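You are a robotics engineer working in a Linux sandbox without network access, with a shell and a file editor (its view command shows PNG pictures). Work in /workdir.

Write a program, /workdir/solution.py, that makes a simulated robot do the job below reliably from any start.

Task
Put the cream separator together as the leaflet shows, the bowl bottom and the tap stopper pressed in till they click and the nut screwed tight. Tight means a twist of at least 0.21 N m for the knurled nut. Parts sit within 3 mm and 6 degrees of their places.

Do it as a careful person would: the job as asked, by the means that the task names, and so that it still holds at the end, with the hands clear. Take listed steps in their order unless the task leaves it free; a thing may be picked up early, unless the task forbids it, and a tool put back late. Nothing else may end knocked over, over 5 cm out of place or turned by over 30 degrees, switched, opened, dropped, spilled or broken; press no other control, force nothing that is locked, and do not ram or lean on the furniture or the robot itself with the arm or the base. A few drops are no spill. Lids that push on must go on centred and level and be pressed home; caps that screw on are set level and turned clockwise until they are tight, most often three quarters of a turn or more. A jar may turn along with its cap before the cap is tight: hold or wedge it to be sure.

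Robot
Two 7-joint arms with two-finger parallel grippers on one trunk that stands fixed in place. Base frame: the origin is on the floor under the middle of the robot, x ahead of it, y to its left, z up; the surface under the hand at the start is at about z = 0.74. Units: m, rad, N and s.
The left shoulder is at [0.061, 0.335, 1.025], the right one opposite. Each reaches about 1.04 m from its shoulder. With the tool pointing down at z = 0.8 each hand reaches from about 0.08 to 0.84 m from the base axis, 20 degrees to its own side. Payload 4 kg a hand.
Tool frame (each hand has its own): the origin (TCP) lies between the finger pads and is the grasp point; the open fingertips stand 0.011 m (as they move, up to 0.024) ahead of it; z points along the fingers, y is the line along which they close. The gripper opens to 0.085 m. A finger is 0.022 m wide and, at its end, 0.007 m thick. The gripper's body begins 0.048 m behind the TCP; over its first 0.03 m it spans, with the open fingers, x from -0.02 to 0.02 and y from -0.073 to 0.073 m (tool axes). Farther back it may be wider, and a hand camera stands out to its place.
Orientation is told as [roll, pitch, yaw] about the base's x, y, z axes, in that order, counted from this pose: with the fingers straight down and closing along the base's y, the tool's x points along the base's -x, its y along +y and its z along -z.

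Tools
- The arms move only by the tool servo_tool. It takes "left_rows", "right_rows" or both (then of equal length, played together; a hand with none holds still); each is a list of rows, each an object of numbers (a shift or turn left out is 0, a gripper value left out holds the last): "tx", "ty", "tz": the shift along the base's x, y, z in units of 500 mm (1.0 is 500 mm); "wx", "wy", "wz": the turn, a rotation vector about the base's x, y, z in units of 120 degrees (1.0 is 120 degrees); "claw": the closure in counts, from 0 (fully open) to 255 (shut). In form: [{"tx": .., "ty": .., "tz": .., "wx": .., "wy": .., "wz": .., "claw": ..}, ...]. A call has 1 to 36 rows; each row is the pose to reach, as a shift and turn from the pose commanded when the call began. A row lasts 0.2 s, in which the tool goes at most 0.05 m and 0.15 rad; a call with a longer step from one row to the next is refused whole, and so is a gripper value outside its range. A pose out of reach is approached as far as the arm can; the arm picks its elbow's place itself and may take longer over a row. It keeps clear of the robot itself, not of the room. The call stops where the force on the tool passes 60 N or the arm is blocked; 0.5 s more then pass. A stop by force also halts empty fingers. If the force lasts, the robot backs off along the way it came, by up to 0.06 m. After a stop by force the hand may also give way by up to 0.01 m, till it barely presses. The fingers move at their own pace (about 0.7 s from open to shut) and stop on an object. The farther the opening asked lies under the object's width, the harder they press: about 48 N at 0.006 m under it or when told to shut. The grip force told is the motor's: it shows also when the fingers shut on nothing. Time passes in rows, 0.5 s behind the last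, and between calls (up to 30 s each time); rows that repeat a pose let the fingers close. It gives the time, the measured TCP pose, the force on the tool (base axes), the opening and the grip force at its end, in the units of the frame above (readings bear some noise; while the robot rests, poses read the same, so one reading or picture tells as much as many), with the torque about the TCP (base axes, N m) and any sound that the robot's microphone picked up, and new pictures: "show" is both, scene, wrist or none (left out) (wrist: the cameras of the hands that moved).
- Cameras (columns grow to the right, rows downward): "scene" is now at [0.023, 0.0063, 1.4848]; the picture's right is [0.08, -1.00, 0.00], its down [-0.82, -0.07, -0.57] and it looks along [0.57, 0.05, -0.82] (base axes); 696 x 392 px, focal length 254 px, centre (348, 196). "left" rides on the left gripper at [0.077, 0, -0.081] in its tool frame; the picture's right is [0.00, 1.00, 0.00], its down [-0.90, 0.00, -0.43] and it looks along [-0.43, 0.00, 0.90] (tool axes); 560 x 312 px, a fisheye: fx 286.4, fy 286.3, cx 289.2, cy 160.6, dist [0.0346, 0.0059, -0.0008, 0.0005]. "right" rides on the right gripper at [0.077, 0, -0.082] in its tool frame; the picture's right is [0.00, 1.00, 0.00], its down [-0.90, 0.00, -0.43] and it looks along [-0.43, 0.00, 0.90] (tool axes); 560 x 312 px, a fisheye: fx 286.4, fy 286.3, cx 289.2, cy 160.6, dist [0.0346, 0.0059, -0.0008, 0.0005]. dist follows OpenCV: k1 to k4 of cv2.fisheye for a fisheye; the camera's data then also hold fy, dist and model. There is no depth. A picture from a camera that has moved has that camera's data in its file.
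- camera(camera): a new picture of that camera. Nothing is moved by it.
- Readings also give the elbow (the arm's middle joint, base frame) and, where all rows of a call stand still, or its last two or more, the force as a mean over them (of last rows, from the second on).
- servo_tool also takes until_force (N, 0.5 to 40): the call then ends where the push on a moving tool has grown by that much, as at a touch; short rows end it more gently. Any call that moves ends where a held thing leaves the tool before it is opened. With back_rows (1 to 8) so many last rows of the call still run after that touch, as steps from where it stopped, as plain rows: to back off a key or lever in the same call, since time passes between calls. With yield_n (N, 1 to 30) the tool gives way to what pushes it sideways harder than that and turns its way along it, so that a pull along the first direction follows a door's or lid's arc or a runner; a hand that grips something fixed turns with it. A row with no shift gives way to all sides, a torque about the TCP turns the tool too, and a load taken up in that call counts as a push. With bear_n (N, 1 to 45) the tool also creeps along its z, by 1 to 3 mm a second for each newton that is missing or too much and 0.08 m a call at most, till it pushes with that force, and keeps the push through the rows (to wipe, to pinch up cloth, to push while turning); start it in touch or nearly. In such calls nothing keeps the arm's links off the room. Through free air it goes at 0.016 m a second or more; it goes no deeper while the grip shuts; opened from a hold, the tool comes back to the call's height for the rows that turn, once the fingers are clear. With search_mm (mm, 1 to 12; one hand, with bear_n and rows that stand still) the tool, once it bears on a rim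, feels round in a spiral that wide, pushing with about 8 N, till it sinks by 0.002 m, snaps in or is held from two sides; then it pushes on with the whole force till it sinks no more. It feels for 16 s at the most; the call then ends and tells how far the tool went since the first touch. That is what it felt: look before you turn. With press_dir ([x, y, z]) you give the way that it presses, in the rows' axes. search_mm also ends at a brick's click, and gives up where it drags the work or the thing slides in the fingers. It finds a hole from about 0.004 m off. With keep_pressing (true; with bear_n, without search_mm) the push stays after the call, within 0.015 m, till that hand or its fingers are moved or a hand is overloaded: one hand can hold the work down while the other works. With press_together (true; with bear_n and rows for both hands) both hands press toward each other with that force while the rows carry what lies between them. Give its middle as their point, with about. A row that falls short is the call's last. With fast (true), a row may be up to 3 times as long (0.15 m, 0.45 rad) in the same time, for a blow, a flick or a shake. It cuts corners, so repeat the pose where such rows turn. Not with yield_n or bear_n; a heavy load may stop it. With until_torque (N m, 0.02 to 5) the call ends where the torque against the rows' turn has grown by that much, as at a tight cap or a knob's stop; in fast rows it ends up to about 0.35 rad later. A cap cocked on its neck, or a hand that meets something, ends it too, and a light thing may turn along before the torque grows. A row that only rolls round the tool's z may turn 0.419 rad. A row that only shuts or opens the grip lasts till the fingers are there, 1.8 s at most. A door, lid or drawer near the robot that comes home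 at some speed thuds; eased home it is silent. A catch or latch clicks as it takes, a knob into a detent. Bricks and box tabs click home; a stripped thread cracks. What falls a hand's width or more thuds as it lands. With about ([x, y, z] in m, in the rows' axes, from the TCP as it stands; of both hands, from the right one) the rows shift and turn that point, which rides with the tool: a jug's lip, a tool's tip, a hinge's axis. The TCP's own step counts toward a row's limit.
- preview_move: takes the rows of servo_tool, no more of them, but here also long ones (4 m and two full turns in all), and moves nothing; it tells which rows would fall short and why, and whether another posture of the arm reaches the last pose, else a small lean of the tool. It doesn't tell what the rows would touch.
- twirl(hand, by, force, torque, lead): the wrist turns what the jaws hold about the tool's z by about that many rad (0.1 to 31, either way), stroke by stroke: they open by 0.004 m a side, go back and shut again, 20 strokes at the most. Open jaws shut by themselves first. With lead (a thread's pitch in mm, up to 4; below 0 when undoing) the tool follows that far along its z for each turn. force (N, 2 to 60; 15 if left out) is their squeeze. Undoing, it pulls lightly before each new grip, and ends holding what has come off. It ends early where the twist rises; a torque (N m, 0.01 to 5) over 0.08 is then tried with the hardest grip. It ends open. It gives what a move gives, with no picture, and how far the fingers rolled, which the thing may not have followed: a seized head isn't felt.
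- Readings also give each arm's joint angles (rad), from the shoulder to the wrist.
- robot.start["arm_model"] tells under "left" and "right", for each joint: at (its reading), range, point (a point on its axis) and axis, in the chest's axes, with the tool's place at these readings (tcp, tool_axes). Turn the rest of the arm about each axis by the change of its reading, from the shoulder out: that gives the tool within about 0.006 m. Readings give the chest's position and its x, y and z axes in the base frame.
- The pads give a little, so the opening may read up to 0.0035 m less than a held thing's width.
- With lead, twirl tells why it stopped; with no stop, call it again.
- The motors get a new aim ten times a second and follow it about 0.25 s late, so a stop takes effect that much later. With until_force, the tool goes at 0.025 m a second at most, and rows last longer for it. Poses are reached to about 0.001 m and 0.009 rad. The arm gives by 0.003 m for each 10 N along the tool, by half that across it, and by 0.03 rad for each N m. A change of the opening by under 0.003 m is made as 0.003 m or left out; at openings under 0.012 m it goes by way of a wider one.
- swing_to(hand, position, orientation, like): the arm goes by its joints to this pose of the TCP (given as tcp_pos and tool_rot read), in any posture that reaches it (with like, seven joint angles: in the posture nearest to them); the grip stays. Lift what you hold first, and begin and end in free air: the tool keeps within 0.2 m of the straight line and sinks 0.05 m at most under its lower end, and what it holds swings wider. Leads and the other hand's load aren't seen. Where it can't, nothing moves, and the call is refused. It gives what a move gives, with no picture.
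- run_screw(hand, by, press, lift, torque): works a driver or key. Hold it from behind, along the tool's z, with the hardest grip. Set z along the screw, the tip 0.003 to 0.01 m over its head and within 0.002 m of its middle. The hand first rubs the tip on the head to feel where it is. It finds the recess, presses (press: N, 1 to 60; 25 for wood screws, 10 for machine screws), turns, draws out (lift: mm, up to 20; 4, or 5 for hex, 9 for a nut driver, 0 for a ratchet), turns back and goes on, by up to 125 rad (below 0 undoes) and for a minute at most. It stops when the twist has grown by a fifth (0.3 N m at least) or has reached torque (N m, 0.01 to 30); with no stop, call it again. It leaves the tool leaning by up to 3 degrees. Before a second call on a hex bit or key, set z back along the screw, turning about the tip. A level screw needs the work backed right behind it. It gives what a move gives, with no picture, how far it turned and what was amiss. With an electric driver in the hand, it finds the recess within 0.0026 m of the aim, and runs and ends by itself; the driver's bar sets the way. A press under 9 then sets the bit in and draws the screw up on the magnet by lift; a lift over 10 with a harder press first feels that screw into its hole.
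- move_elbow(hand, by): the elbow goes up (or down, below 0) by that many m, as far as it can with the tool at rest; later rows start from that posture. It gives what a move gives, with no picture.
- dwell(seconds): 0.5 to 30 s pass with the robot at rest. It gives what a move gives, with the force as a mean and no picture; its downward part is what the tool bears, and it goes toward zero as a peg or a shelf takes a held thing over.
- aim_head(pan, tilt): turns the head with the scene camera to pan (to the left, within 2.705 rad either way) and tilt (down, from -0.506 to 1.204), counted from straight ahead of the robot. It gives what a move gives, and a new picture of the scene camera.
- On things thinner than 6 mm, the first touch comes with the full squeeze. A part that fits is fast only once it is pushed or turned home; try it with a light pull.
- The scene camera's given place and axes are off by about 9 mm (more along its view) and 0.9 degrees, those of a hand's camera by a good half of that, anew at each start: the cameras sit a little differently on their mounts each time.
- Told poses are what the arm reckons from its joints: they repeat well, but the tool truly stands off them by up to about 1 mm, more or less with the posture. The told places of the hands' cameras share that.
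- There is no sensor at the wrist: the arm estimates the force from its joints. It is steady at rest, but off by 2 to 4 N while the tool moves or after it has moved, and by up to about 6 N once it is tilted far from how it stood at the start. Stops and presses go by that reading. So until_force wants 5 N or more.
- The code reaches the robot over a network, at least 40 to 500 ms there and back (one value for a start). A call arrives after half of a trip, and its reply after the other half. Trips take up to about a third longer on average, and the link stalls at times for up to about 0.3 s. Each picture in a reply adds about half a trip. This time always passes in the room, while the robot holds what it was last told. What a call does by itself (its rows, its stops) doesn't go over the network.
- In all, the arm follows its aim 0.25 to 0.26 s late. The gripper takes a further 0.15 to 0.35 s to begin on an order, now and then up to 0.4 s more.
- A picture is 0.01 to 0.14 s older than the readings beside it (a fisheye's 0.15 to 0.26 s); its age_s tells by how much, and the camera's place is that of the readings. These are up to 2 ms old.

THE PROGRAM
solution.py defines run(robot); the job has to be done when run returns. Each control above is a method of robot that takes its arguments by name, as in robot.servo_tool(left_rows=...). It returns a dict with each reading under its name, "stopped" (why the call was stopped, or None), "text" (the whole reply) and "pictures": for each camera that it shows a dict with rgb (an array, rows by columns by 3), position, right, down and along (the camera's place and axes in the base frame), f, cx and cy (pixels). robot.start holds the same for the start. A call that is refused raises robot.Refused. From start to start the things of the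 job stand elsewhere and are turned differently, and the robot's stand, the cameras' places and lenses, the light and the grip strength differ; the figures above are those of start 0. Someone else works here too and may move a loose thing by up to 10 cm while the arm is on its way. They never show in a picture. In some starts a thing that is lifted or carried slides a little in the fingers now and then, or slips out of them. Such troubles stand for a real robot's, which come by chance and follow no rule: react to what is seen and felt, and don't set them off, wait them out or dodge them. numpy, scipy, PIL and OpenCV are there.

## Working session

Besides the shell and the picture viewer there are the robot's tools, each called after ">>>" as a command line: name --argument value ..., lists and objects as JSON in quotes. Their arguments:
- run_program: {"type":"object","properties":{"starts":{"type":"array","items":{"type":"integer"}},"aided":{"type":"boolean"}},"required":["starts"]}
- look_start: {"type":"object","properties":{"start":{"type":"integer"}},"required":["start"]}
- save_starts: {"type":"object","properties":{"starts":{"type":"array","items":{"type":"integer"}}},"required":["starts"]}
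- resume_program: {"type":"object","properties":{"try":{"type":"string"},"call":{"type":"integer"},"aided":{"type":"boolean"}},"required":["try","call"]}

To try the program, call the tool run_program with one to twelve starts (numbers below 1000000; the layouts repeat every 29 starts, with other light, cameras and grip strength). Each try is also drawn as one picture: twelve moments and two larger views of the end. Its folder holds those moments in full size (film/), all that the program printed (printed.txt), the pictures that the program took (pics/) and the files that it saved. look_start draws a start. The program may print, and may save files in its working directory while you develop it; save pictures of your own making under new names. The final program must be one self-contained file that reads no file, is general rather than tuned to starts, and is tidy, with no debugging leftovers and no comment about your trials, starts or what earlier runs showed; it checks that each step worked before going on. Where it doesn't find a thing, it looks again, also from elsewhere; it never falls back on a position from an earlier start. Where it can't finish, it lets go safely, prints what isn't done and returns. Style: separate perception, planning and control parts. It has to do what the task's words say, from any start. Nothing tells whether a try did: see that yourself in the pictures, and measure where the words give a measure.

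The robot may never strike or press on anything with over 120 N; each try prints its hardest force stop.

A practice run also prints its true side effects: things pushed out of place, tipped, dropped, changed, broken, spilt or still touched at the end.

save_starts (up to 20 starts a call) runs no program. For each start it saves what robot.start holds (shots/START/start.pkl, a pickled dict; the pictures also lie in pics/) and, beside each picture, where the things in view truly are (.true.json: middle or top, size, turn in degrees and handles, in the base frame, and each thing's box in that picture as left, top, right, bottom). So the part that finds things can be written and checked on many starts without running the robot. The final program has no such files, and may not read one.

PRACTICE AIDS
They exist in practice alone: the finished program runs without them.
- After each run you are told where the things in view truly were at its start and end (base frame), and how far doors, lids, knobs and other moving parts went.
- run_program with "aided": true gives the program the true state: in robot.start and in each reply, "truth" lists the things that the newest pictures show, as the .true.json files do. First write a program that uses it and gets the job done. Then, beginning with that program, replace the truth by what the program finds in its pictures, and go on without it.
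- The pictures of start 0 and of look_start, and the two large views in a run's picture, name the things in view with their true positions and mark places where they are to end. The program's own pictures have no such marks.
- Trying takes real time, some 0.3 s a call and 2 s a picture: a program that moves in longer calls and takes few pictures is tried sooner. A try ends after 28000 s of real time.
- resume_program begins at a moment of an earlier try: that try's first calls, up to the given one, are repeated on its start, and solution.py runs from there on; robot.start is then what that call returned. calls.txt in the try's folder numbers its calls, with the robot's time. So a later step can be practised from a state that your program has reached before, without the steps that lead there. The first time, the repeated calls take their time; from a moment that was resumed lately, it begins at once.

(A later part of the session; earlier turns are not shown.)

```bash
cd /workdir; cat src/h_job.py
```

```text
# ======================================================================================
# The job
# ======================================================================================

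NUT = "knurled nut"
CLICKING = ("bowl bottom", "tap stopper")
ON_LOOSE_PARTS = STEPS[STEPS.index("cream spout"):]
ATTEMPTS = 20
SEARCHES = 3
TOUCH = 8.0
PULL = 18.0
NUT_TORQUE = 0.35
NUT_LEAD = 1.2 * MM
SPOUT_PLAY = 2.5 * DEG
TANK_PLAY = 1.3 * MM
TALLEST_PART = 0.1


class Setback(Exception):
    """A step did not go as meant; it can be tried again."""


class Impasse(Exception):
    """The job cannot go on."""


@dataclass
class Load:
    """A part in the fingers, with its pose in the tool's frame and the plan for it."""

    arm: Arm
    plan: Transfer
    grasped: Thing
    held: Thing
    setbacks: int = 0

    @property
    def thing(self):
        return self.held.at(self.arm.pose @ self.held.pose)


def sits(thing, seat, proud=0.0):
    """Whether the thing is on the seat, or no more than so many millimetres proud of it."""
    off = (thing.pose.p - seat.pose.p) / MM
    turned = 0 if thing.shape.symmetric else wrap(thing.pose.yaw - seat.pose.yaw)
    return (thing.name == seat.name and np.hypot(*off[:2]) < 2.7 and -2.7 < off[2] < 2.7 + proud
            and thing.pose.tilt < 5 * DEG and abs(turned) < 15 * DEG)


class Job:
    def __init__(self, robot):
        self.rig = Rig(robot)
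        self.arms = self.rig.arms
        self.scene = self.active = self.load = None
        self.seats, self.shunned, self.reachable, self.surveys = [], [], [], 0
        self.stack_in_doubt, self.misseatings, self.faults = False, 0, []

    @property
    def planner(self):
        return Planner({hand: arm.kinematics for hand, arm in self.arms.items()}, self.scene.things, self.shunned)

    @property
    def seat(self):
        """The part that is due, in its place."""
        return self.seats[len(self.scene.mounted)]

    def off_axis(self, point):
        return np.linalg.norm((point - self.scene.base.pose.p)[:2])

    def setback(self, what, arm, pose):
        """A setback that later plans keep away from the tool pose for."""
        self.shunned.append((arm.hand, pose))
        return Setback(what)

    # ---------------------------------------------------------------- getting about

    def go(self, arm, goal, gap=None):
        """Takes the arm, and what it holds, to a pose by a way with room. An empty hand feels its way down."""
        self.use(arm)
        if arm.twisted and goal is not arm.parking:
            self.park(arm)
        held = self.load and self.load.held
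        path = self.planner.route(arm.hand, arm.aim, goal, max(arm.gap, gap or 0), held)
        if path is None:
            raise self.setback("no way has enough room", arm, goal)
        free = len(path)
        while not held and free and path[free - 1].p[2] < TABLE + TALLEST_PART + fingertip(0):
            free -= 1
        if arm.follow(path[:free], gap) and arm.follow(path[free:], gap, until_force=2 * TOUCH):
            return
        self.stack_in_doubt |= self.off_axis(arm.pose.p) < 0.2
        if held:
            self.check_grip()
        arm.move(arm.kinematics.eased(arm.aim, arm.aim.p[2] + STANDOFF), step=0.02)
        raise self.setback("the arm was stopped on its way", arm, goal)

    def park(self, arm):
        """Takes the arm aside and puts its elbow up again."""
        self.go(arm, arm.parking)
        arm.swing_to(arm.parking)

    def use(self, arm):
        """Only one arm is over the table at a time."""
        if self.active not in (None, arm):
            self.park(self.active)
        self.active = arm

    # ---------------------------------------------------------------- looking

    def survey(self, arm):
        """Pictures of the arm's half of the table from high above, each time from a little elsewhere."""
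        views, shift = [], (0, 0.04, -0.04)[self.surveys // 2 % 3]
        for x, y, lean in ((0.52, 0.42, 20), (0.76, 0.42, 28), (0.76, 0.12, 28), (0.52, 0.12, 20)):
            R = tool_axes(0, lean * DEG)
            eye = np.array([x - abs(shift), (y + shift) * arm.side, TABLE + 0.46])
            arm.move(Pose(eye - R @ arm.mount.p, R))
            views.append(arm.look())
        arm.move(arm.parking)
        self.surveys += 1
        return views

    def calibrate(self, arm, base):
        """Looks at the base from all around to learn where the hand's camera sits. Returns the base as seen."""
        top, views = base.pose.p + 0.096 * UP, []
        outward = heading(top - arm.kinematics.shoulder)
        above = arm.kinematics.within_reach(Pose(top + 0.25 * UP, tool_axes(outward, 10 * DEG)))
        arm.move(above)
        for side, lean, ahead in ((0, 25, 0.11), (75, 15, 0.09), (130, -15, 0.09), (0, 10, 0.07), (-75, 15, 0.09),
                                  (-130, -15, 0.09)):
            R = turn(level(outward - np.pi / 2) * 12 * DEG * (side != 0)) @ tool_axes(outward + side * DEG, lean * DEG)
            arm.move(arm.kinematics.within_reach(Pose(top - ahead * R[:, 2], R)), MAX_GAP if side else 0.03)
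            views.append(arm.look())
        arm.move(above)
        arm.move(arm.parking)
        base = base.at(base.pose)
        calibrate(arm.mount, views, [base], [stiffness((0.02, 0.02, 0.5 * MM), (0.002, 0.002, 0.1))], views[:2])
        return judge(base, views, ())

    def take_stock(self):
        """Finds the base, calibrates both cameras and arms on it, and notes where everything lies."""
        for arm in self.arms.values():
            arm.move(arm.aim.raised(max(0.0, TABLE + 0.38 - arm.aim.p[2])))
            arm.swing_to(arm.parking) or arm.move(arm.parking)
        for _ in range(3):
            views = {hand: self.survey(arm) for hand, arm in self.arms.items()}
            base = find_fixture("base", views["left"] + views["right"], np.arange(0, 360, 10) * DEG)
            print(f"  base stencil {base.score:.2f}")
            if base.score < SURE:
                continue
            left, right = (self.calibrate(self.arms[hand], base) for hand in HANDS)
            print(f"  base seen {left.score:.2f} {right.score:.2f} {(left.pose.p - right.pose.p) / MM}")
            if min(left.score, right.score) > 0.6 * SURE and np.linalg.norm(left.pose.p - right.pose.p) < 6 * MM:
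                break
        else:
            raise Impasse("the base is nowhere to be seen")
        base.pose = Pose([*(left.pose.p + right.pose.p)[:2] / 2, TABLE],
                         turn_z(heading(left.pose.R[:, 0] + right.pose.R[:, 0])))
        for arm, seen in zip(self.arms.values(), (left, right)):
            arm.offset = (base.pose.p - seen.pose.p) * (1, 1, 0)
            arm.aim = arm.aim.shifted(arm.offset)
            for view in views[arm.hand]:
                view.tool = view.tool.shifted(arm.offset)
                vars(view).pop("open_mask", None)
        self.scene, self.seats = Scene(base, views["left"] + views["right"]), seats_on(base.pose)

    def inspect(self, thing, views, count, distance=0.14, loyalty=0.7):
        """Adds pictures of the thing, from sides that the views lack, till there are so many."""
        while len(views) < count:
            choices = [(cost + (3 if views else loyalty) * (arm is not self.active), arm, pose)
                       for arm in self.arms.values()
                       for cost, pose in self.planner.viewpoints(arm.hand, arm.mount, thing, distance, views)]
            if not choices:
                raise Setback(f"the {thing.name} is out of the cameras' reach")
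            _, arm, pose = min(choices, key=lambda choice: choice[0])
            self.go(arm, pose, MAX_GAP)
            views.append(arm.look())
        return views

    def places_to_search(self, name, last_seen):
        """Takes pictures of ever wider places. Yields them, each time with a region and a kind of ground."""
        scene = self.scene
        if last_seen is not None:
            spot = Thing(name, SHAPES[name], Pose([*last_seen[:2], TABLE + 0.03]))
            views = self.inspect(spot, [], 3, 0.28)
            for thing in [thing for thing in scene.loose if np.linalg.norm((thing.centre - last_seen)[:2]) < 0.2]:
                scene.confirm(thing, views, views)
            yield views, OpenGround, scene.table & near_cells(last_seen, 0.22)
            yield views, Ledges, near_cells(last_seen, 0.16)
        views = []
        for arm in self.arms.values():
            self.go(arm, arm.parking, MAX_GAP)
            views += self.survey(arm)
        yield views, OpenGround, scene.table
        yield views, Ledges, scene.table
        for angle in np.arange(45, 360, 90) * DEG:
            foot = scene.base.pose.p + 0.07 * level(angle)
            views = self.inspect(Thing(name, SHAPES[name], Pose(foot)), [], 2, 0.18)
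            for ground in (OpenGround, Ledges):
                yield views, ground, near_cells(foot, 0.08)

    def look_for(self, name, last_seen=None):
        """Searches for a part till a close look bears it out, and returns it; or else None."""
        scene = self.scene
        if last_seen is not None and name == self.seat.name and self.off_axis(last_seen) < 0.1:
            views = self.inspect(self.seat, [], 2, 0.1)
            found = fit_seated(self.seat, views, scene.around(self.seat))
            if scene.bears_out(found, views):
                return found
        for views, ground, region in self.places_to_search(name, last_seen):
            found = scene.search(name, views, ground, region, RESTING_TILTS[name])
            if not found or found.score < PLAIN:
                found = scene.search(name, views, ground, region, all_tilts(name))
            if found and found.score > 0.7 * SURE:
                views = self.inspect(found, [], 2)
                found = fit_fallen(found, views, scene.around(found))
                if scene.bears_out(found, views):
                    return found
        return None

    def check_around(self, thing, views):
        """Brings the thing and its neighbours up to date with the last of the views."""
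        for other in list(self.scene.loose):
            if np.linalg.norm(other.centre - thing.centre) < other.shape.radius + thing.shape.radius + 0.04:
                self.scene.confirm(other, views, views[-1:])
        if self.scene.missing:
            raise self.setback(f"the {self.scene.missing[0].name} is not where it was", self.active, self.active.aim)

    # ---------------------------------------------------------------- taking and putting

    def take(self, thing, aside=False):
        """Has a close look at the thing, plans its transfer to its seat or aside, grips it and lifts it."""
        scene = self.scene
        views = self.inspect(thing, [], 1 + (thing.pose.tilt > 3 * DEG))
        self.check_around(thing, views)
        if thing.score < FAIR:
            thing.pose = fit_tipped(thing, self.inspect(thing, views, len(views) + 1), scene.around(thing)).pose
        plan = (self.planner.put_aside(thing, scene.table) if aside
                else self.planner.next_transfer(thing, self.seat.pose, scene.table))
        if not plan:
            raise self.setback(f"no grip on the {thing.name} has room", self.active, self.active.aim)
        arm, grip, way, planned = self.arms[plan.hand], plan.grip, plan.pick.way, thing.pose
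        self.go(arm, plan.pick.tool.shifted(STANDOFF * way), grip.opening * MM)
        self.check_around(thing, [*views, arm.look()])
        tool = change(thing.shape, planned, thing.pose) @ plan.pick.tool
        if rows_between(tool, plan.pick.tool, 5 * MM) > 1:
            raise Setback(f"the {thing.name} lies otherwise than planned for")
        self.stack_in_doubt |= self.off_axis(thing.centre) < 0.07
        near, back = tool.shifted(0.6 * STANDOFF * way), tool.shifted(STANDOFF * way)
        if not arm.follow(glide(arm.aim, near) + glide(near, tool, 0.01), until_force=TOUCH + 2):
            arm.move(back)
            raise self.setback(f"the fingers met something on the way to the {thing.name}", arm, tool)
        arm.grip(grip.closed)
        scene.loose.remove(thing)
        if not grip.holds(arm.gap):
            arm.grip(grip.opening * MM)
            arm.move(back)
            scene.missing.append(thing)
            scene.misses.append(thing)
            raise self.setback(f"the fingers did not close on the {thing.name}", arm, tool)
        grasped = thing.at(arm.pose.inverse() @ thing.pose)
        self.load = Load(arm, plan, grasped, grasped)
        if not arm.move(back, step=0.015, until_force=PULL):
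            self.check_grip()
            arm.move(tool, step=0.01)
            self.leave_stuck(thing)
        self.check_load()

    def leave_stuck(self, thing):
        """Lets go of a part that does not come. On its seat it is fast then, or is the nut and wants turning on."""
        arm, way = self.load.arm, self.load.plan.pick.way
        if sits(thing, self.seat, PARTS[thing.name].proud):
            self.rig.fastened = thing.name in CLICKING or thing.name == NUT and self.screw_tight()
        self.release(self.load.thing.pose, way)
        raise self.setback(f"the {thing.name} does not come loose", arm, arm.aim)

    def check_grip(self):
        """Makes sure that the part is still between the fingers."""
        load = self.load
        load.arm.rest()
        if not load.plan.grip.holds(load.arm.gap):
            self.scene.missing.append(load.thing)
            self.load = None
            raise Setback(f"the {load.held.name} slipped out of the fingers")

    def check_load(self):
        """Sees how the part sits in the fingers now."""
        load = self.load
        view = load.arm.look()
        if not load.plan.grip.holds(load.arm.gap):
            self.check_grip()
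        found, slid = fit_held(load.grasped, view, self.scene.around(load.thing))
        if found.score > CHANCE:
            load.held, load.grasped = found, found if slid else load.grasped

    def tool_for(self, target, near):
        """The tool pose, close to a given one, with which the held part is at the target."""
        held = self.load.held
        return change(held.shape, near @ held.pose, target) @ near

    def set_aside(self):
        """Changes the plan for the held part: it goes to a free place on the table."""
        load, planner = self.load, self.planner
        places = planner.free_places(load.thing, self.scene.table)
        stop = planner.set_down(load.arm.hand, load.thing, load.plan.grip, load.held.pose.inverse(), places)
        load.plan.place, load.plan.final = stop or load.plan.pick, False

    def put(self):
        """Brings the held part over its target, lowers it there and lets go. Returns the part."""
        load = self.load
        arm, plan = load.arm, load.plan
        target = self.seat.pose if plan.final else plan.place.part
        tool = self.tool_for(target, plan.place.tool)
        hover = max(self.planner.hover(arm.hand, load.held, target, tool), plan.place.drop + 0.012)
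< truncated lines 316-328 >
....move(arm.aim.raised(TABLE - arm.aim.p[2]), step=0.01, until_force=TOUCH)
        return self.release(self.load.thing.pose, UP)

    def release(self, pose, way):
        """Eases off, opens the fingers and draws back from the part, taken to be at the pose. Returns the part."""
        load, self.load = self.load, None
        load.arm.move(load.arm.aim.raised(max(load.arm.pose.p[2] - load.arm.aim.p[2], 0)))
        load.arm.grip(load.plan.grip.opening * MM)
        self.scene.loose.append(thing := load.held.at(pose))
        load.arm.move(load.arm.aim.shifted(STANDOFF * way), step=0.015)
        return thing

    def lower(self, tool, target, hover):
        """Lowers the held part till it rests.

        If it catches on the way to its seat, it feels for the way in, unless that would drag loose parts along.
        """
        load = self.load
        arm, drop = load.arm, load.plan.place.drop
        enough = max(drop, PARTS[load.held.name].proud * MM) + 2 * MM
        for feel in (False,) if load.held.name in ON_LOOSE_PARTS else (True, False):
            arm.move(arm.aim.raised(tool.p[2] + (drop or -4 * MM) - arm.aim.p[2]), step=0.006, until_force=TOUCH)
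            if not load.plan.grip.holds(arm.gap):
                self.check_grip()
            print(f"  {load.held.name}: rests {(load.thing.pose.p[2] - target.p[2]) / MM:.1f} mm over its place")
            if load.thing.pose.p[2] - target.p[2] < enough or not load.plan.final:
                return
            self.stack_in_doubt = True
            if feel:
                arm.bear(TOUCH, search_mm=4)
        arm.move(arm.aim.raised(tool.p[2] + hover - arm.aim.p[2]), step=0.01, until_force=PULL)
        raise self.setback(f"the {load.held.name} caught on its way down", arm, tool)

    # ---------------------------------------------------------------- making fast

    def screw_tight(self):
        """Starts the nut on its thread under a light push, and turns it down. Tells whether it got tight."""
        arm = self.load.arm
        arm.bear(TOUCH)
        for _ in range(6):
            stop = arm.twirl(25, NUT_TORQUE, NUT_LEAD)
            print(f"  twirled: {(self.load.thing.pose.p[2] - self.seat.pose.p[2]) / MM:.1f} {stop[:20]}")
            if stop:
                break
        return "twist" in stop

    def press_home(self, thing):
        """Presses on top of the part with shut fingers, harder and harder, till it clicks."""
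        hand, way = self.planner.press(thing.pose.place(thing.shape.high[2] * UP))
        if not hand:
            raise Setback(f"the top of the {thing.name} is out of reach")
        arm, (over, near) = self.arms[hand], way
        self.go(arm, over)
        arm.grip(0.0)
        arm.move(near.raised(-2 * PRESS_REACH), step=0.005, until_force=TOUCH)
        for force in (20, 32, 45):
            if not self.rig.fastened:
                arm.bear(force, rows=8)
                print(f"  pressed {force}: {(arm.pose.p[2] - near.p[2] + PRESS_REACH) / MM:.1f} {self.rig.fastened}")
        if not self.rig.fastened:
            arm.move(arm.aim.raised(-0.018), step=0.002)
        arm.move(over, step=0.015)

    def turn_spout(self, spout, angle):
        """Turns a mounted spout by pushing the end of its pipe round."""
        hand, way = self.planner.turn_by_pipe(spout, angle)
        if not hand:
            raise Setback(f"the pipe of the {spout.name} is out of reach")
        arm, (over, first, *arc, away) = self.arms[hand], way
        self.go(arm, over, FORK.opening * MM)
        self.stack_in_doubt = True
        if not (arm.move(first, step=0.01, until_force=TOUCH + 2) and arm.follow(arc, until_force=TOUCH + 2)):
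            arm.move(arm.aim.shifted(over.p - first.p), step=0.015)
            raise self.setback(f"the fingers met something at the {spout.name}", arm, first)
        arm.move(away, step=0.015)

    def shift_tank(self, stopper, shift):
        """Shifts the tank, and the loose parts under it as far as they follow, by the knob of its stopper."""
        hand, way = self.planner.shift_by_knob(stopper, shift)
        if not hand:
            raise Setback(f"the knob of the {stopper.name} is out of reach")
        arm, (over, first, last, away) = self.arms[hand], way
        self.go(arm, over, KNOB.opening * MM)
        if not arm.move(first, step=0.01, until_force=TOUCH + 2):
            arm.move(over, step=0.015)
            raise self.setback(f"the fingers met something at the {stopper.name}", arm, first)
        arm.grip(KNOB.closed)
        arm.move(last, step=MM, until_force=PULL)
        arm.grip(KNOB.opening * MM)
        arm.move(away, step=0.015)

    # ---------------------------------------------------------------- checking

    def check_seat(self, thing, seat, views, proud=0.0):
        """Looks whether the part sits on the seat, if need be from more sides, and notes its pose."""
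        others = self.scene.around(thing)
        for count in (2, 4):
            found = fit_seated(seat, self.inspect(thing, views, count, 0.1), others)
            print(f"  {thing.name}: seen at {(found.pose.p - seat.pose.p) / MM} tilt {found.pose.tilt / DEG:.1f} yaw {wrap(found.pose.yaw - seat.pose.yaw) / DEG * (not thing.shape.symmetric):.1f} score {found.score:.2f}")
            if found.score > SURE and sits(found, seat, proud):
                break
        thing.pose = found.pose
        return found.score > 0.7 * SURE and sits(found, seat, proud)

    def check_top(self):
        """Makes sure that the topmost part, unless it is fast, still sits. If not, it counts as missing again."""
        scene = self.scene
        if scene.mounted and not PARTS[scene.mounted[-1].name].proud:
            if not self.check_seat(top := scene.mounted[-1], self.seats[len(scene.mounted) - 1], []):
                scene.missing.append(scene.mounted.pop())
                raise Setback(f"the {top.name} has been shifted")
        self.stack_in_doubt = False

    def mend_spouts(self):
        """Turns back the lowest mounted spout whose pipe points the wrong way. Tells whether there was one."""
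        views = []
        for spout, seat in zip(self.scene.mounted, self.seats):
            if spout.shape.symmetric:
                continue
            pipe, others = Thing(spout.name, spout.shape.pipe, spout.pose), self.scene.around(spout)
            for count in (1, len(views) + 2, len(views) + 3):
                found = fit_pipe(seat, self.inspect(pipe, views, count), others)
                needed = wrap(seat.pose.yaw - found.pose.yaw)
                print(f"  {spout.name}: seen at yaw {-needed / DEG:.1f} score {found.score:.2f}")
                if found.score > SURE and abs(needed) < SPOUT_PLAY:
                    break
            if found.score > SURE:
                spout.pose = Pose(seat.pose.p, turn_z(found.pose.yaw))
                if abs(needed) >= SPOUT_PLAY:
                    self.turn_spout(spout, np.clip(needed, -30 * DEG, 30 * DEG))
                    return True
        return False

    def mend_tank(self):
        """Once the stopper is in, brings the tank back onto the axis if it is off. Tells whether it was."""
        if len(self.scene.mounted) < len(STEPS):
            return False
        stopper, seat = self.scene.mounted[-1], self.seats[-1]
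        found = fit_upright(seat, self.inspect(stopper, [], 2, 0.1), self.scene.around(stopper))
        shift = (seat.pose.p - found.pose.p) * (1, 1, 0)
        print(f"  tank: seen at {-shift / MM} score {found.score:.2f}")
        if found.score < SURE or np.linalg.norm(shift) < TANK_PLAY:
            return False
        stopper.pose = seat.pose.shifted(-shift)
        self.shift_tank(stopper, shift)
        return True

    def true_up(self):
        """Mends what has turned or shifted while parts were put on it. Tells whether all stands true in the end."""
        for _ in range(6):
            amiss = False
            for mend in (self.mend_tank, self.mend_spouts):
                try:
                    amiss |= mend()
                except (Setback, self.rig.robot.Refused) as setback:
                    print(f"Truing the stack: {setback}.")
                    amiss = True
            if not amiss:
                return True
        return False

    # ---------------------------------------------------------------- the steps

    def next_part(self):
        """Finds what is missing, and returns the loose part of the kind that is due, nearest to its seat."""
        scene, name = self.scene, self.seat.name
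        while scene.missing:
            thing = scene.missing[-1]
            found = self.look_for(thing.name, thing.centre)
            scene.missing.remove(thing)
            scene.loose += [found] * bool(found)
        if not any(thing.name == name for thing in scene.loose):
            if not (found := next(filter(None, (self.look_for(name) for _ in range(SEARCHES))), None)):
                raise Impasse(f"the {name} is nowhere to be seen")
            scene.loose.append(found)
        return min((thing for thing in scene.loose if thing.name == name),
                   key=lambda thing: np.linalg.norm(thing.centre - self.seat.centre))

    def gets_shut_in(self, thing):
        """Whether the stack, grown till it is the thing's turn, would leave the hand no room to take the thing."""
        if self.off_axis(thing.centre) > 0.3 or any(alike(thing, seen, 5 * MM, 10 * DEG) for seen in self.reachable):
            return False
        planner, turn_number = self.planner, STEPS.index(thing.name)
        margin = 0.012 * level(heading(thing.centre - self.scene.base.pose.p))
        planner.things = ([other for other in planner.things if other.name not in STEPS[:turn_number + 1]]
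                          + [seat.at(seat.pose.shifted(margin)) for seat in self.seats[:turn_number]])
        if planner.can_take(thing):
            self.reachable.append(thing.at(thing.pose))
            return False
        return True

    def in_the_way(self, thing):
        """A part to be put aside before the thing is mounted: one on the stack, hemming it in, or soon shut in."""
        planner, others = self.planner, [other for other in self.scene.loose if other is not thing]
        if stacked := [other for other in others if self.off_axis(other.pose.p) < 0.05]:
            return max(stacked, key=lambda other: other.pose.p[2])
        hemmed_in = not planner.can_take(thing, bound=12)
        for other in sorted(others, key=lambda other: np.linalg.norm(other.centre - thing.centre)):
            hems = (hemmed_in and np.linalg.norm(other.centre - thing.centre) < 0.25
                    and planner.can_take(thing, other, bound=12))
            if (hems or other.name != thing.name and self.gets_shut_in(other)) and planner.can_take(other, bound=12):
                return other
        return None

    def deliver(self):
        """Puts the held part on its seat and returns it; or aside, if that is the plan or it keeps going wrong."""
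        load = self.load
        if load.setbacks >= 4:
            return self.scene.lose(self.let_go())
        if load.setbacks >= 2:
            self.set_aside()
        thing = self.put()
        if load.plan.final:
            return thing
        self.shunned.append((load.arm.hand, load.plan.pick.tool))
        return self.scene.lose(thing)

    def attempt(self):
        """One try at the step that is due, from wherever the last one left off."""
        seat, views = self.seat, []
        name, proud = seat.name, PARTS[seat.name].proud
        if not self.load:
            thing = self.next_part()
            if self.stack_in_doubt and self.off_axis(thing.centre) > 0.07:
                self.check_top()
            if name == NUT and not self.rig.fastened or not sits(thing, seat, proud):
                other = self.in_the_way(thing)
                jammed = self.misseatings > 1 and self.off_axis(thing.centre) < 0.07
                self.take(other or thing, aside=bool(other) or jammed)
        if self.load:
            if not (thing := self.deliver()):
                return
            views.append(self.active.look())
        if name in CLICKING and not self.rig.fastened and self.check_seat(thing, seat, views, proud):
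            self.press_home(thing)
            views = []
            if not self.rig.fastened:
                self.take(thing)
        if proud and not self.rig.fastened:
            if not self.load:
                self.scene.lose(thing)
            raise Setback(f"the {name} is not fast")
        if not (seated := self.check_seat(thing, seat, views)) and not proud:
            self.scene.lose(thing)
            self.misseatings += 1
            raise Setback(f"the {name} does not sit right")
        self.scene.loose.remove(thing)
        self.count_as_mounted(seat, seated)

    def count_as_mounted(self, seat, seated):
        """Adds the part to the stack and trues the stack up. Notes what is amiss and cannot be mended."""
        self.scene.mounted.append(top := seat.at(seat.pose))
        self.rig.fastened, self.stack_in_doubt, self.misseatings = False, False, 0
        if not self.true_up() and seat is self.seats[-1]:
            self.faults.append("The spouts and the tank could not be seen to stand true.")
        if not seated and not self.check_seat(top, seat, []):
            self.faults.append(f"The {top.name} is fast, but could not be seen to sit right.")

    def step(self):
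        """Keeps trying till the stack is higher than it has been."""
        goal = len(self.scene.mounted) + 1
        for _ in range(ATTEMPTS):
            try:
                self.attempt()
            except (Setback, self.rig.robot.Refused) as setback:
                print(f"Step {len(self.scene.mounted) + 1}: {setback}.")
                if self.load:
                    self.load.setbacks += 1
            if len(self.scene.mounted) == goal:
                return
        raise Impasse(f"the {self.seat.name} will not go into its place")

    def finish(self):
        """Leaves what is still held, takes the hands clear, and tells what is not done."""
        if self.load:
            with suppress(Setback):
                self.set_aside()
                self.put()
        if self.load:
            self.let_go()
        if arm := self.active:
            try:
                self.go(arm, arm.parking)
            except Setback:
                arm.move(arm.kinematics.eased(arm.aim, arm.parking.p[2]), until_force=2 * TOUCH)
        undone = STEPS[len(self.scene.mounted) if self.scene else 0:]
        self.faults += [f"Not mounted: {', '.join(undone)}."] * bool(undone)
        print("\n".join(self.faults) or "The separator is assembled.")


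def run(robot):
    job = Job(robot)
    try:
        job.take_stock()
        while len(job.scene.mounted) < len(STEPS):
            job.step()
    except (Impasse, robot.Refused) as reason:
        print(f"Cannot go on: {reason}.")
    job.finish()
```

```bash
cd /workdir; sed -n 305,335p src/h_job.py; cat my/t11.py; cat my/devrun.py; cat my/wrapper.py; ls runs
```

```text
        places = planner.free_places(load.thing, self.scene.table)
        stop = planner.set_down(load.arm.hand, load.thing, load.plan.grip, load.held.pose.inverse(), places)
        load.plan.place, load.plan.final = stop or load.plan.pick, False

    def put(self):
        """Brings the held part over its target, lowers it there and lets go. Returns the part."""
        load = self.load
        arm, plan = load.arm, load.plan
        target = self.seat.pose if plan.final else plan.place.part
        tool = self.tool_for(target, plan.place.tool)
        hover = max(self.planner.hover(arm.hand, load.held, target, tool), plan.place.drop + 0.012)
        self.go(arm, tool.raised(hover))
        self.check_load()
        tool = self.tool_for(target, plan.place.tool)
        arm.move(tool.raised(hover), step=0.01)
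        self.lower(tool, target, hover)
        if plan.final and load.held.name == NUT:
            self.rig.fastened = self.screw_tight()
        return self.release(target, plan.place.way)

    def let_go(self):
        """Lowers the held part just where it is till it rests, and leaves it there. Returns the part."""
        arm = self.load.arm
        arm.move(arm.aim.raised(TABLE - arm.aim.p[2]), step=0.01, until_force=TOUCH)
        return self.release(self.load.thing.pose, UP)

    def release(self, pose, way):
        """Eases off, opens the fingers and draws back from the part, taken to be at the pose. Returns the part."""
        load, self.load = self.load, None
        load.arm.move(load.arm.aim.raised(max(load.arm.pose.p[2] - load.arm.aim.p[2], 0)))
        load.arm.grip(load.plan.grip.opening * MM)
# offline: initial scene + planning of the whole job on saved surveys
from dv import *
from t9 import kin
def desc(t):
    l=(t.pick.part.inverse()@t.pick.tool);return f"{t.hand[0]}{'' if t.final else '*'} c{t.cost:.1f} l{angle_between(-l.axis,UP)/DEG:.0f} t{angle_between(-t.pick.tool.axis,UP)/DEG:.0f}"+(f" d{t.place.drop*1000:.0f}" if t.place.drop else '')
def make(run):
    V,m,K=saved(run);S=[v for v in V if v.name=='survey'];t0=time.process_time();sc=Scene(K[0],S);tr=truth(V)
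    out=f'{run} {time.process_time()-t0:.0f}s n{len(sc.loose)}'
    for t in sc.loose:
        T=[np.linalg.norm(np.array(x['centre'])-t.centre)*1000 for x in tr if x['name']==t.name]
        out+=f" |{t.name.split()[-1][:4]} {t.score:.2f} e{min(T or [-1]):.0f}"+(f' t{t.pose.tilt/DEG:.0f}' if t.pose.tilt>0.01 else '')
    print(out,flush=True)
    import devrun
    pickle.dump(dict(table=sc.table,fix=[devrun.pk(t) for t in(sc.base,sc.board,sc.leaflet)],loose=[devrun.pk(t) for t in sc.loose],mounted=[]),open(f'/workdir/my/scenes/{run}_sc.pkl','wb'))
def getscene(run):
    import devrun
    return devrun.load_scene(pickle.load(open(f'/workdir/my/scenes/{run}_sc.pkl','rb')))
def seat(sc,nm):
    part=PARTS[nm];b=sc.base.pose
    return Pose(b.p+UP*(part.seat*MM+DISC_PITCH*sum(t.name==nm for t in sc.mounted)),turn_z(b.yaw+part.spout*DEG))
def plan(run):
    sc=getscene(run);K=kin();out=run
    for nm in STEPS:
        c=[t for t in sc.loose if t.name==nm];out+=f' | {nm.split()[-1][:4]}'
        if not c: out+=' MISSING';continue
        st=seat(sc,nm);th=min(c,key=lambda t:np.linalg.norm(t.centre-st.p));t0=time.process_time()
        for k in range(3):
            P=Planner(K,sc.things,[]);tr=P.next_transfer(th,st,sc.table)
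            if not tr: out+=' NONE';break
            out+=' '+desc(tr)
            side=1 if tr.hand=='left' else -1
            if P.route(tr.hand,Pose((0.47,0.5*side,TABLE+0.4),tool_axes(0,15*DEG)),tr.pick.tool.shifted(tr.pick.way*STANDOFF),tr.grip.opening*MM) is None: out+=' NOWAYIN'
            held=th.at(tr.pick.tool.inverse()@tr.pick.part);sc.loose.remove(th);P=Planner(K,sc.things,[])
            hov=max(P.hover(th.shape,tr.place.part),tr.place.drop+0.012)
            if P.route(tr.hand,tr.pick.tool.shifted(tr.pick.way*STANDOFF),tr.place.tool.raised(hov),tr.grip.width*MM,held) is None: out+=' NOROUTE'
            th.pose=tr.place.part;sc.loose.append(th)
            if tr.final:break
        sc.loose.remove(th);sc.mounted.append(th.at(st));dt=time.process_time()-t0
        if nm in CLICKING:
            h,tool=Planner(K,sc.things,[]).press(st.place(th.shape.high[2]*UP));out+=f" press {h and h[0]}{tool and round(angle_between(-tool.axis,UP)/DEG)}"
        if dt>8: out+=f' {dt:.0f}s'
    print(out,flush=True)
if __name__=='__main__':
    import multiprocessing as mp
    cv2.setNumThreads(1)
    runs=[r.split('/')[-1] for r in sorted(glob.glob('/workdir/runs/00[89]_*'))][int(sys.argv[2]):int(sys.argv[3])]
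    with mp.Pool(2) as p:p.map(globals()[sys.argv[1]],runs,1)
import sys,pickle,time,glob,os,traceback,re;sys.path.insert(0,'/workdir/my')
import sol;from sol import *
if __name__!="devrun" or "dv" not in sys.modules: np.set_printoptions(precision=1,suppress=True,linewidth=170)
class Tap:
    def __init__(s,robot,start,n0=0):
        s.robot=robot;s.start=start;s.Refused=robot.Refused;s.n=n0;s.log=open('log.txt','w',buffering=1);s.t0=time.time();s.last=start
    def __getattr__(s,tool):
        def f(**k):
            s.n+=1
            try: r=getattr(s.robot,tool)(**k)
            except s.robot.Refused as e:
                s.log.write(f'{s.n} {tool} REFUSED {e}\n');raise
            s.last={**s.last,**r}
            h=k.get('hand') or k.get('camera') or ('left' if 'left_rows' in k else 'right')
            o={a:(len(b) if a.endswith('rows') else b) for a,b in k.items() if a not in('hand','camera','position','orientation','like')}
            extra=[l for l in r["text"].split("\n") if l and not re.match(r"(time|left_|right_|chest|head pan|\w+ joints allow|stopped in)",l)]
            if h in HANDS and tool!='camera': s.log.write(f"{s.n} t{r['time']:.0f} w{time.time()-s.t0:.0f} {tool} {h} {o} p{np.array(r[h+'_tcp_pos'])*1000} F{np.array(r[h+'_force'])} g{r[h+'_finger_gap']*1000:.1f} {'STOP '+str(r["stopped"])[:90] if r['stopped'] else ''} {' '.join(extra)[:500] if tool!='camera' else ''}\n")
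            return r
        return f
FITS=[]
def pk(t): return (t.name,t.pose.p,t.pose.R,t.score)
def unpk(d): return Thing(d[0],SHAPES[d[0]],Pose(d[1],d[2]),d[3])
def install(tap):
    look=Arm.look
    def look2(a):
        v=look(a);p=tap.last['pictures'][a.hand]
        v.info=dict(n=tap.n,hand=a.hand,pic={k:p[k] for k in p if k!='rgb'},tool=(v.tool.p,v.tool.R),gap=v.gap,truth=tap.last.get('truth'),q=a.read('joint angles'))
        FITS.append(('view',v.info));return v
    Arm.look=look2
    fh=sol.fit_held
    def fh2(held,view,*a,**k):
        r,sl=fh(held,view,*a,**k);FITS.append(('held',[view.info['n']],pk(Thing(r.name,r.shape,view.tool@r.pose,r.score)),pk(held),[pk(t) for t in a[0]]))
        d=offset_of(r.pose,held.pose,held.pose.local(np.zeros(3)));tap.log.write(f'   held {r.name} s{r.score:.2f} d{d[:3]*1000} r{d[3:]/DEG} {"SLID" if sl else ""}\n');return r,sl
    fs=sol.fit_seated
    def fs2(thing,views,*a):
        r=fs(thing,views,*a);FITS.append(('seat',[v.info['n'] for v in views],pk(r),pk(thing),[pk(t) for t in a[0]]));return r
    sol.fit_seated=fs2
    sol.fit_held=fh2
    cf=Scene.confirm
    def cf2(s,thing,views,latest):
        b=thing.pose;cf(s,thing,views,latest);FITS.append(('rest',[v.info['n'] for v in views],pk(thing)))
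        tap.log.write(f'   rest {thing.name} {thing in s.loose} s{thing.score:.2f} p{thing.pose.p*1000} d{(thing.pose.p-b.p)*1000} t{thing.pose.tilt/DEG:.1f}\n')
    Scene.confirm=cf2
    se=Scene.search
    def se2(s,name,views,ground,region,tilts):
        t0=time.process_time();r=se(s,name,views,ground,region,tilts)
        FITS.append(('search',[v.info['n'] for v in views],pk(r) if r else None,[pk(t) for t in s.things],name,ground.__name__,np.packbits(region)))
        tap.log.write(f'   search {name} {ground.__name__} {time.process_time()-t0:.0f}s '+(f's{r.score:.2f} c{r.centre*1000} t{r.pose.tilt/DEG:.0f}' if r else 'None')+'\n');return r
    Scene.search=se2
    bo=Scene.bears_out
    def bo2(s,thing,views):
        r=bo(s,thing,views);FITS.append(('found',[v.info['n'] for v in views],pk(thing),[pk(t) for t in s.things]))
        tap.log.write(f'   found {thing.name} {r} s{thing.score:.2f} c{thing.centre*1000} t{thing.pose.tilt/DEG:.0f}\n');return r
    Scene.bears_out=bo2
    def nt2(s,thing,*a,nt=None,**k):
        t0=time.process_time();t=nt(s,thing,*a,**k);FITS.append(('plan',[tap.n],pk(thing),[pk(t) for t in s.things]))
        if not t: tap.log.write(f'   noplan {thing.name} {time.process_time()-t0:.0f}s\n')
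        if t:
            l=(t.pick.part.inverse()@t.pick.tool);tap.log.write(f"   plan {thing.name} {t.hand} final{t.final} c{t.cost:.1f} lean{np.sign(l.R[2,0])*angle_between(-l.axis,UP)/DEG:.0f} tilt{angle_between(-t.pick.tool.axis,UP)/DEG:.0f}/{angle_between(-t.place.tool.axis,UP)/DEG:.0f} drop{t.place.drop*1000:.0f} h{t.grip.height} {time.process_time()-t0:.0f}s\n")
        return t
    for nm in ('next_transfer','put_aside'): setattr(Planner,nm,(lambda f:lambda s,*a:nt2(s,*a,nt=f))(getattr(Planner,nm)))
    iw=Job.in_the_way
    def iw2(s,thing):
        t0=time.process_time();r=iw(s,thing)
        if r or time.process_time()-t0>5: tap.log.write(f'## ASIDE {r and r.name} {time.process_time()-t0:.0f}s\n')
        return r
    Job.in_the_way=iw2
    def pr(*a,**k):
        if not any(w in str(a[0]) for w in('rests','seen at','pressed','started','twirled','base s')): print(*a,**k)
        tap.log.write('## '+' '.join(map(str,a))+'\n')
    sol.print=pr
def save(job,tap,step):
    sc=job.scene
    st=dict(step=step,n=tap.n,time=tap.last['time'],readings={k:v for k,v in job.rig.readings.items()},mounts={h:(a.mount.p,a.mount.R) for h,a in job.arms.items()},aims={h:(a.aim.p,a.aim.R) for h,a in job.arms.items()},
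      offsets={h:a.offset for h,a in job.arms.items()},table=sc.table,fix=[pk(t) for t in(sc.base,sc.board,sc.leaflet)],loose=[pk(t) for t in sc.loose],mounted=[pk(t) for t in sc.mounted],active=job.active and job.active.hand,surveys=job.surveys,shunned=[(h,p.p,p.R) for h,p in job.shunned],missing=[pk(t) for t in sc.missing])
    st['readings']['pictures']={h:{k:v for k,v in p.items() if k!='rgb'} for h,p in tap.start['pictures'].items()}
    pickle.dump(st,open(f'state{step:02d}.pkl','wb'));tap.log.write(f'== step {step} after call {tap.n}\n')
    pickle.dump((FITS,st['mounts']),open('fits.pkl','wb'))
def load_scene(st):
    sc=Scene.__new__(Scene);sc.table=st['table'];sc.base,sc.board,sc.leaflet=map(unpk,st['fix']);sc.loose=list(map(unpk,st['loose']));sc.mounted=list(map(unpk,st['mounted']));sc.missing=list(map(unpk,st.get('missing',[])));sc.misses=[];return sc
def begin(robot):
    st=None
    if robot.start['time']>0:
        src=open('/workdir/my/resume.txt').read().split()[0]
        S=[pickle.load(open(f,'rb')) for f in sorted(glob.glob(f'/workdir/runs/{src}/state*.pkl'))]
        W=open('/workdir/my/resume.txt').read().split(None,2)
        if len(W)>1: S=[s for s in S if s['step']==int(W[1])]
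        st=min(S,key=lambda s:np.abs(np.r_[s['readings']['left_tcp_pos'],s['readings']['right_tcp_pos']]-np.r_[robot.start['left_tcp_pos'],robot.start['right_tcp_pos']]).sum()+1e-5*abs(s['time']-robot.start['time']))
    tap=Tap(robot,st['readings'] if st else robot.start,st['n'] if st else 0);install(tap);job=Job(tap)
    if st:
        for h,a in job.arms.items(): a.mount=Pose(*st['mounts'][h]);a.aim=Pose(*st['aims'][h])
        job.scene=load_scene(st);job.seats=seats_on(job.scene.base.pose)
        for h,a in job.arms.items():
            if 'offsets' in st: a.offset=st['offsets'][h]
            else: a.offset=np.r_[job.scene.base.pose.p[:2]-st['spindle'][h],0];a.aim=a.aim.shifted(a.offset)
        job.active=job.arms.get(st['active']);job.surveys=st['surveys'];job.shunned=[(h,Pose(p,R)) for h,p,R in st['shunned']]
        if len(W)>1:
            job.rig.readings.update({k:v for k,v in robot.start.items() if k!='pictures'});tap.last={**tap.last,'time':robot.start['time']}
            for a in job.arms.values(): a.aim=a.pose
            job.active=max(job.arms.values(),key=lambda a:np.linalg.norm(a.pose.p-a.parking.p));exec(W[2])
    else: job.take_stock()
    return job,tap,st['step'] if st else 0
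def run(robot,last=99):
    job,tap,k=begin(robot);last=getattr(job,'last',last)
    try:
        while (k:=len(job.scene.mounted))<min(last,len(STEPS)):
            save(job,tap,k)
            try: job.step()
            except Impasse as e: print('FAILED',STEPS[k],e);break
        save(job,tap,k if k==min(last,len(STEPS)) else 99);job.finish();save(job,tap,k if k==min(last,len(STEPS)) else 99)
    except Exception: traceback.print_exc(file=sys.stdout,limit=-4);save(job,tap,99)
import sys;sys.path.insert(0,'/workdir/my')
import devrun
def run(robot): devrun.run(robot)
002_start1
004_start0
005_start0
006_start0
007_start0
008_start14
009_start0
009_start1
009_start10
009_start11
009_start2
009_start3
009_start4
009_start5
009_start6
009_start7
009_start8
009_start9
010_start0
011_start0
012_start0
013_start0
014_start0
015_start0
016_start0
017_start1
017_start2
017_start4
017_start5
017_start7
017_start8
018_start1
018_start12
018_start14
018_start2
019_start13
019_start15
019_start16
019_start17
019_start18
019_start19
019_start20
019_start21
020_start15
020_start16
020_start20
020_start21
020_start22
020_start23
020_start24
020_start3
021_start3
022_start3
023_start16
024_start3
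025_start3
026_start3
027_start10
027_start11
027_start25
027_start26
027_start27
027_start28
027_start6
027_start9
028_start1015
028_start1018
028_start1020
028_start1023
029_start2031
029_start2032
029_start2034
029_start2037
029_start2042
029_start2043
029_start2044
029_start2045
029_start2046
029_start2047
029_start2048
029_start2049
```

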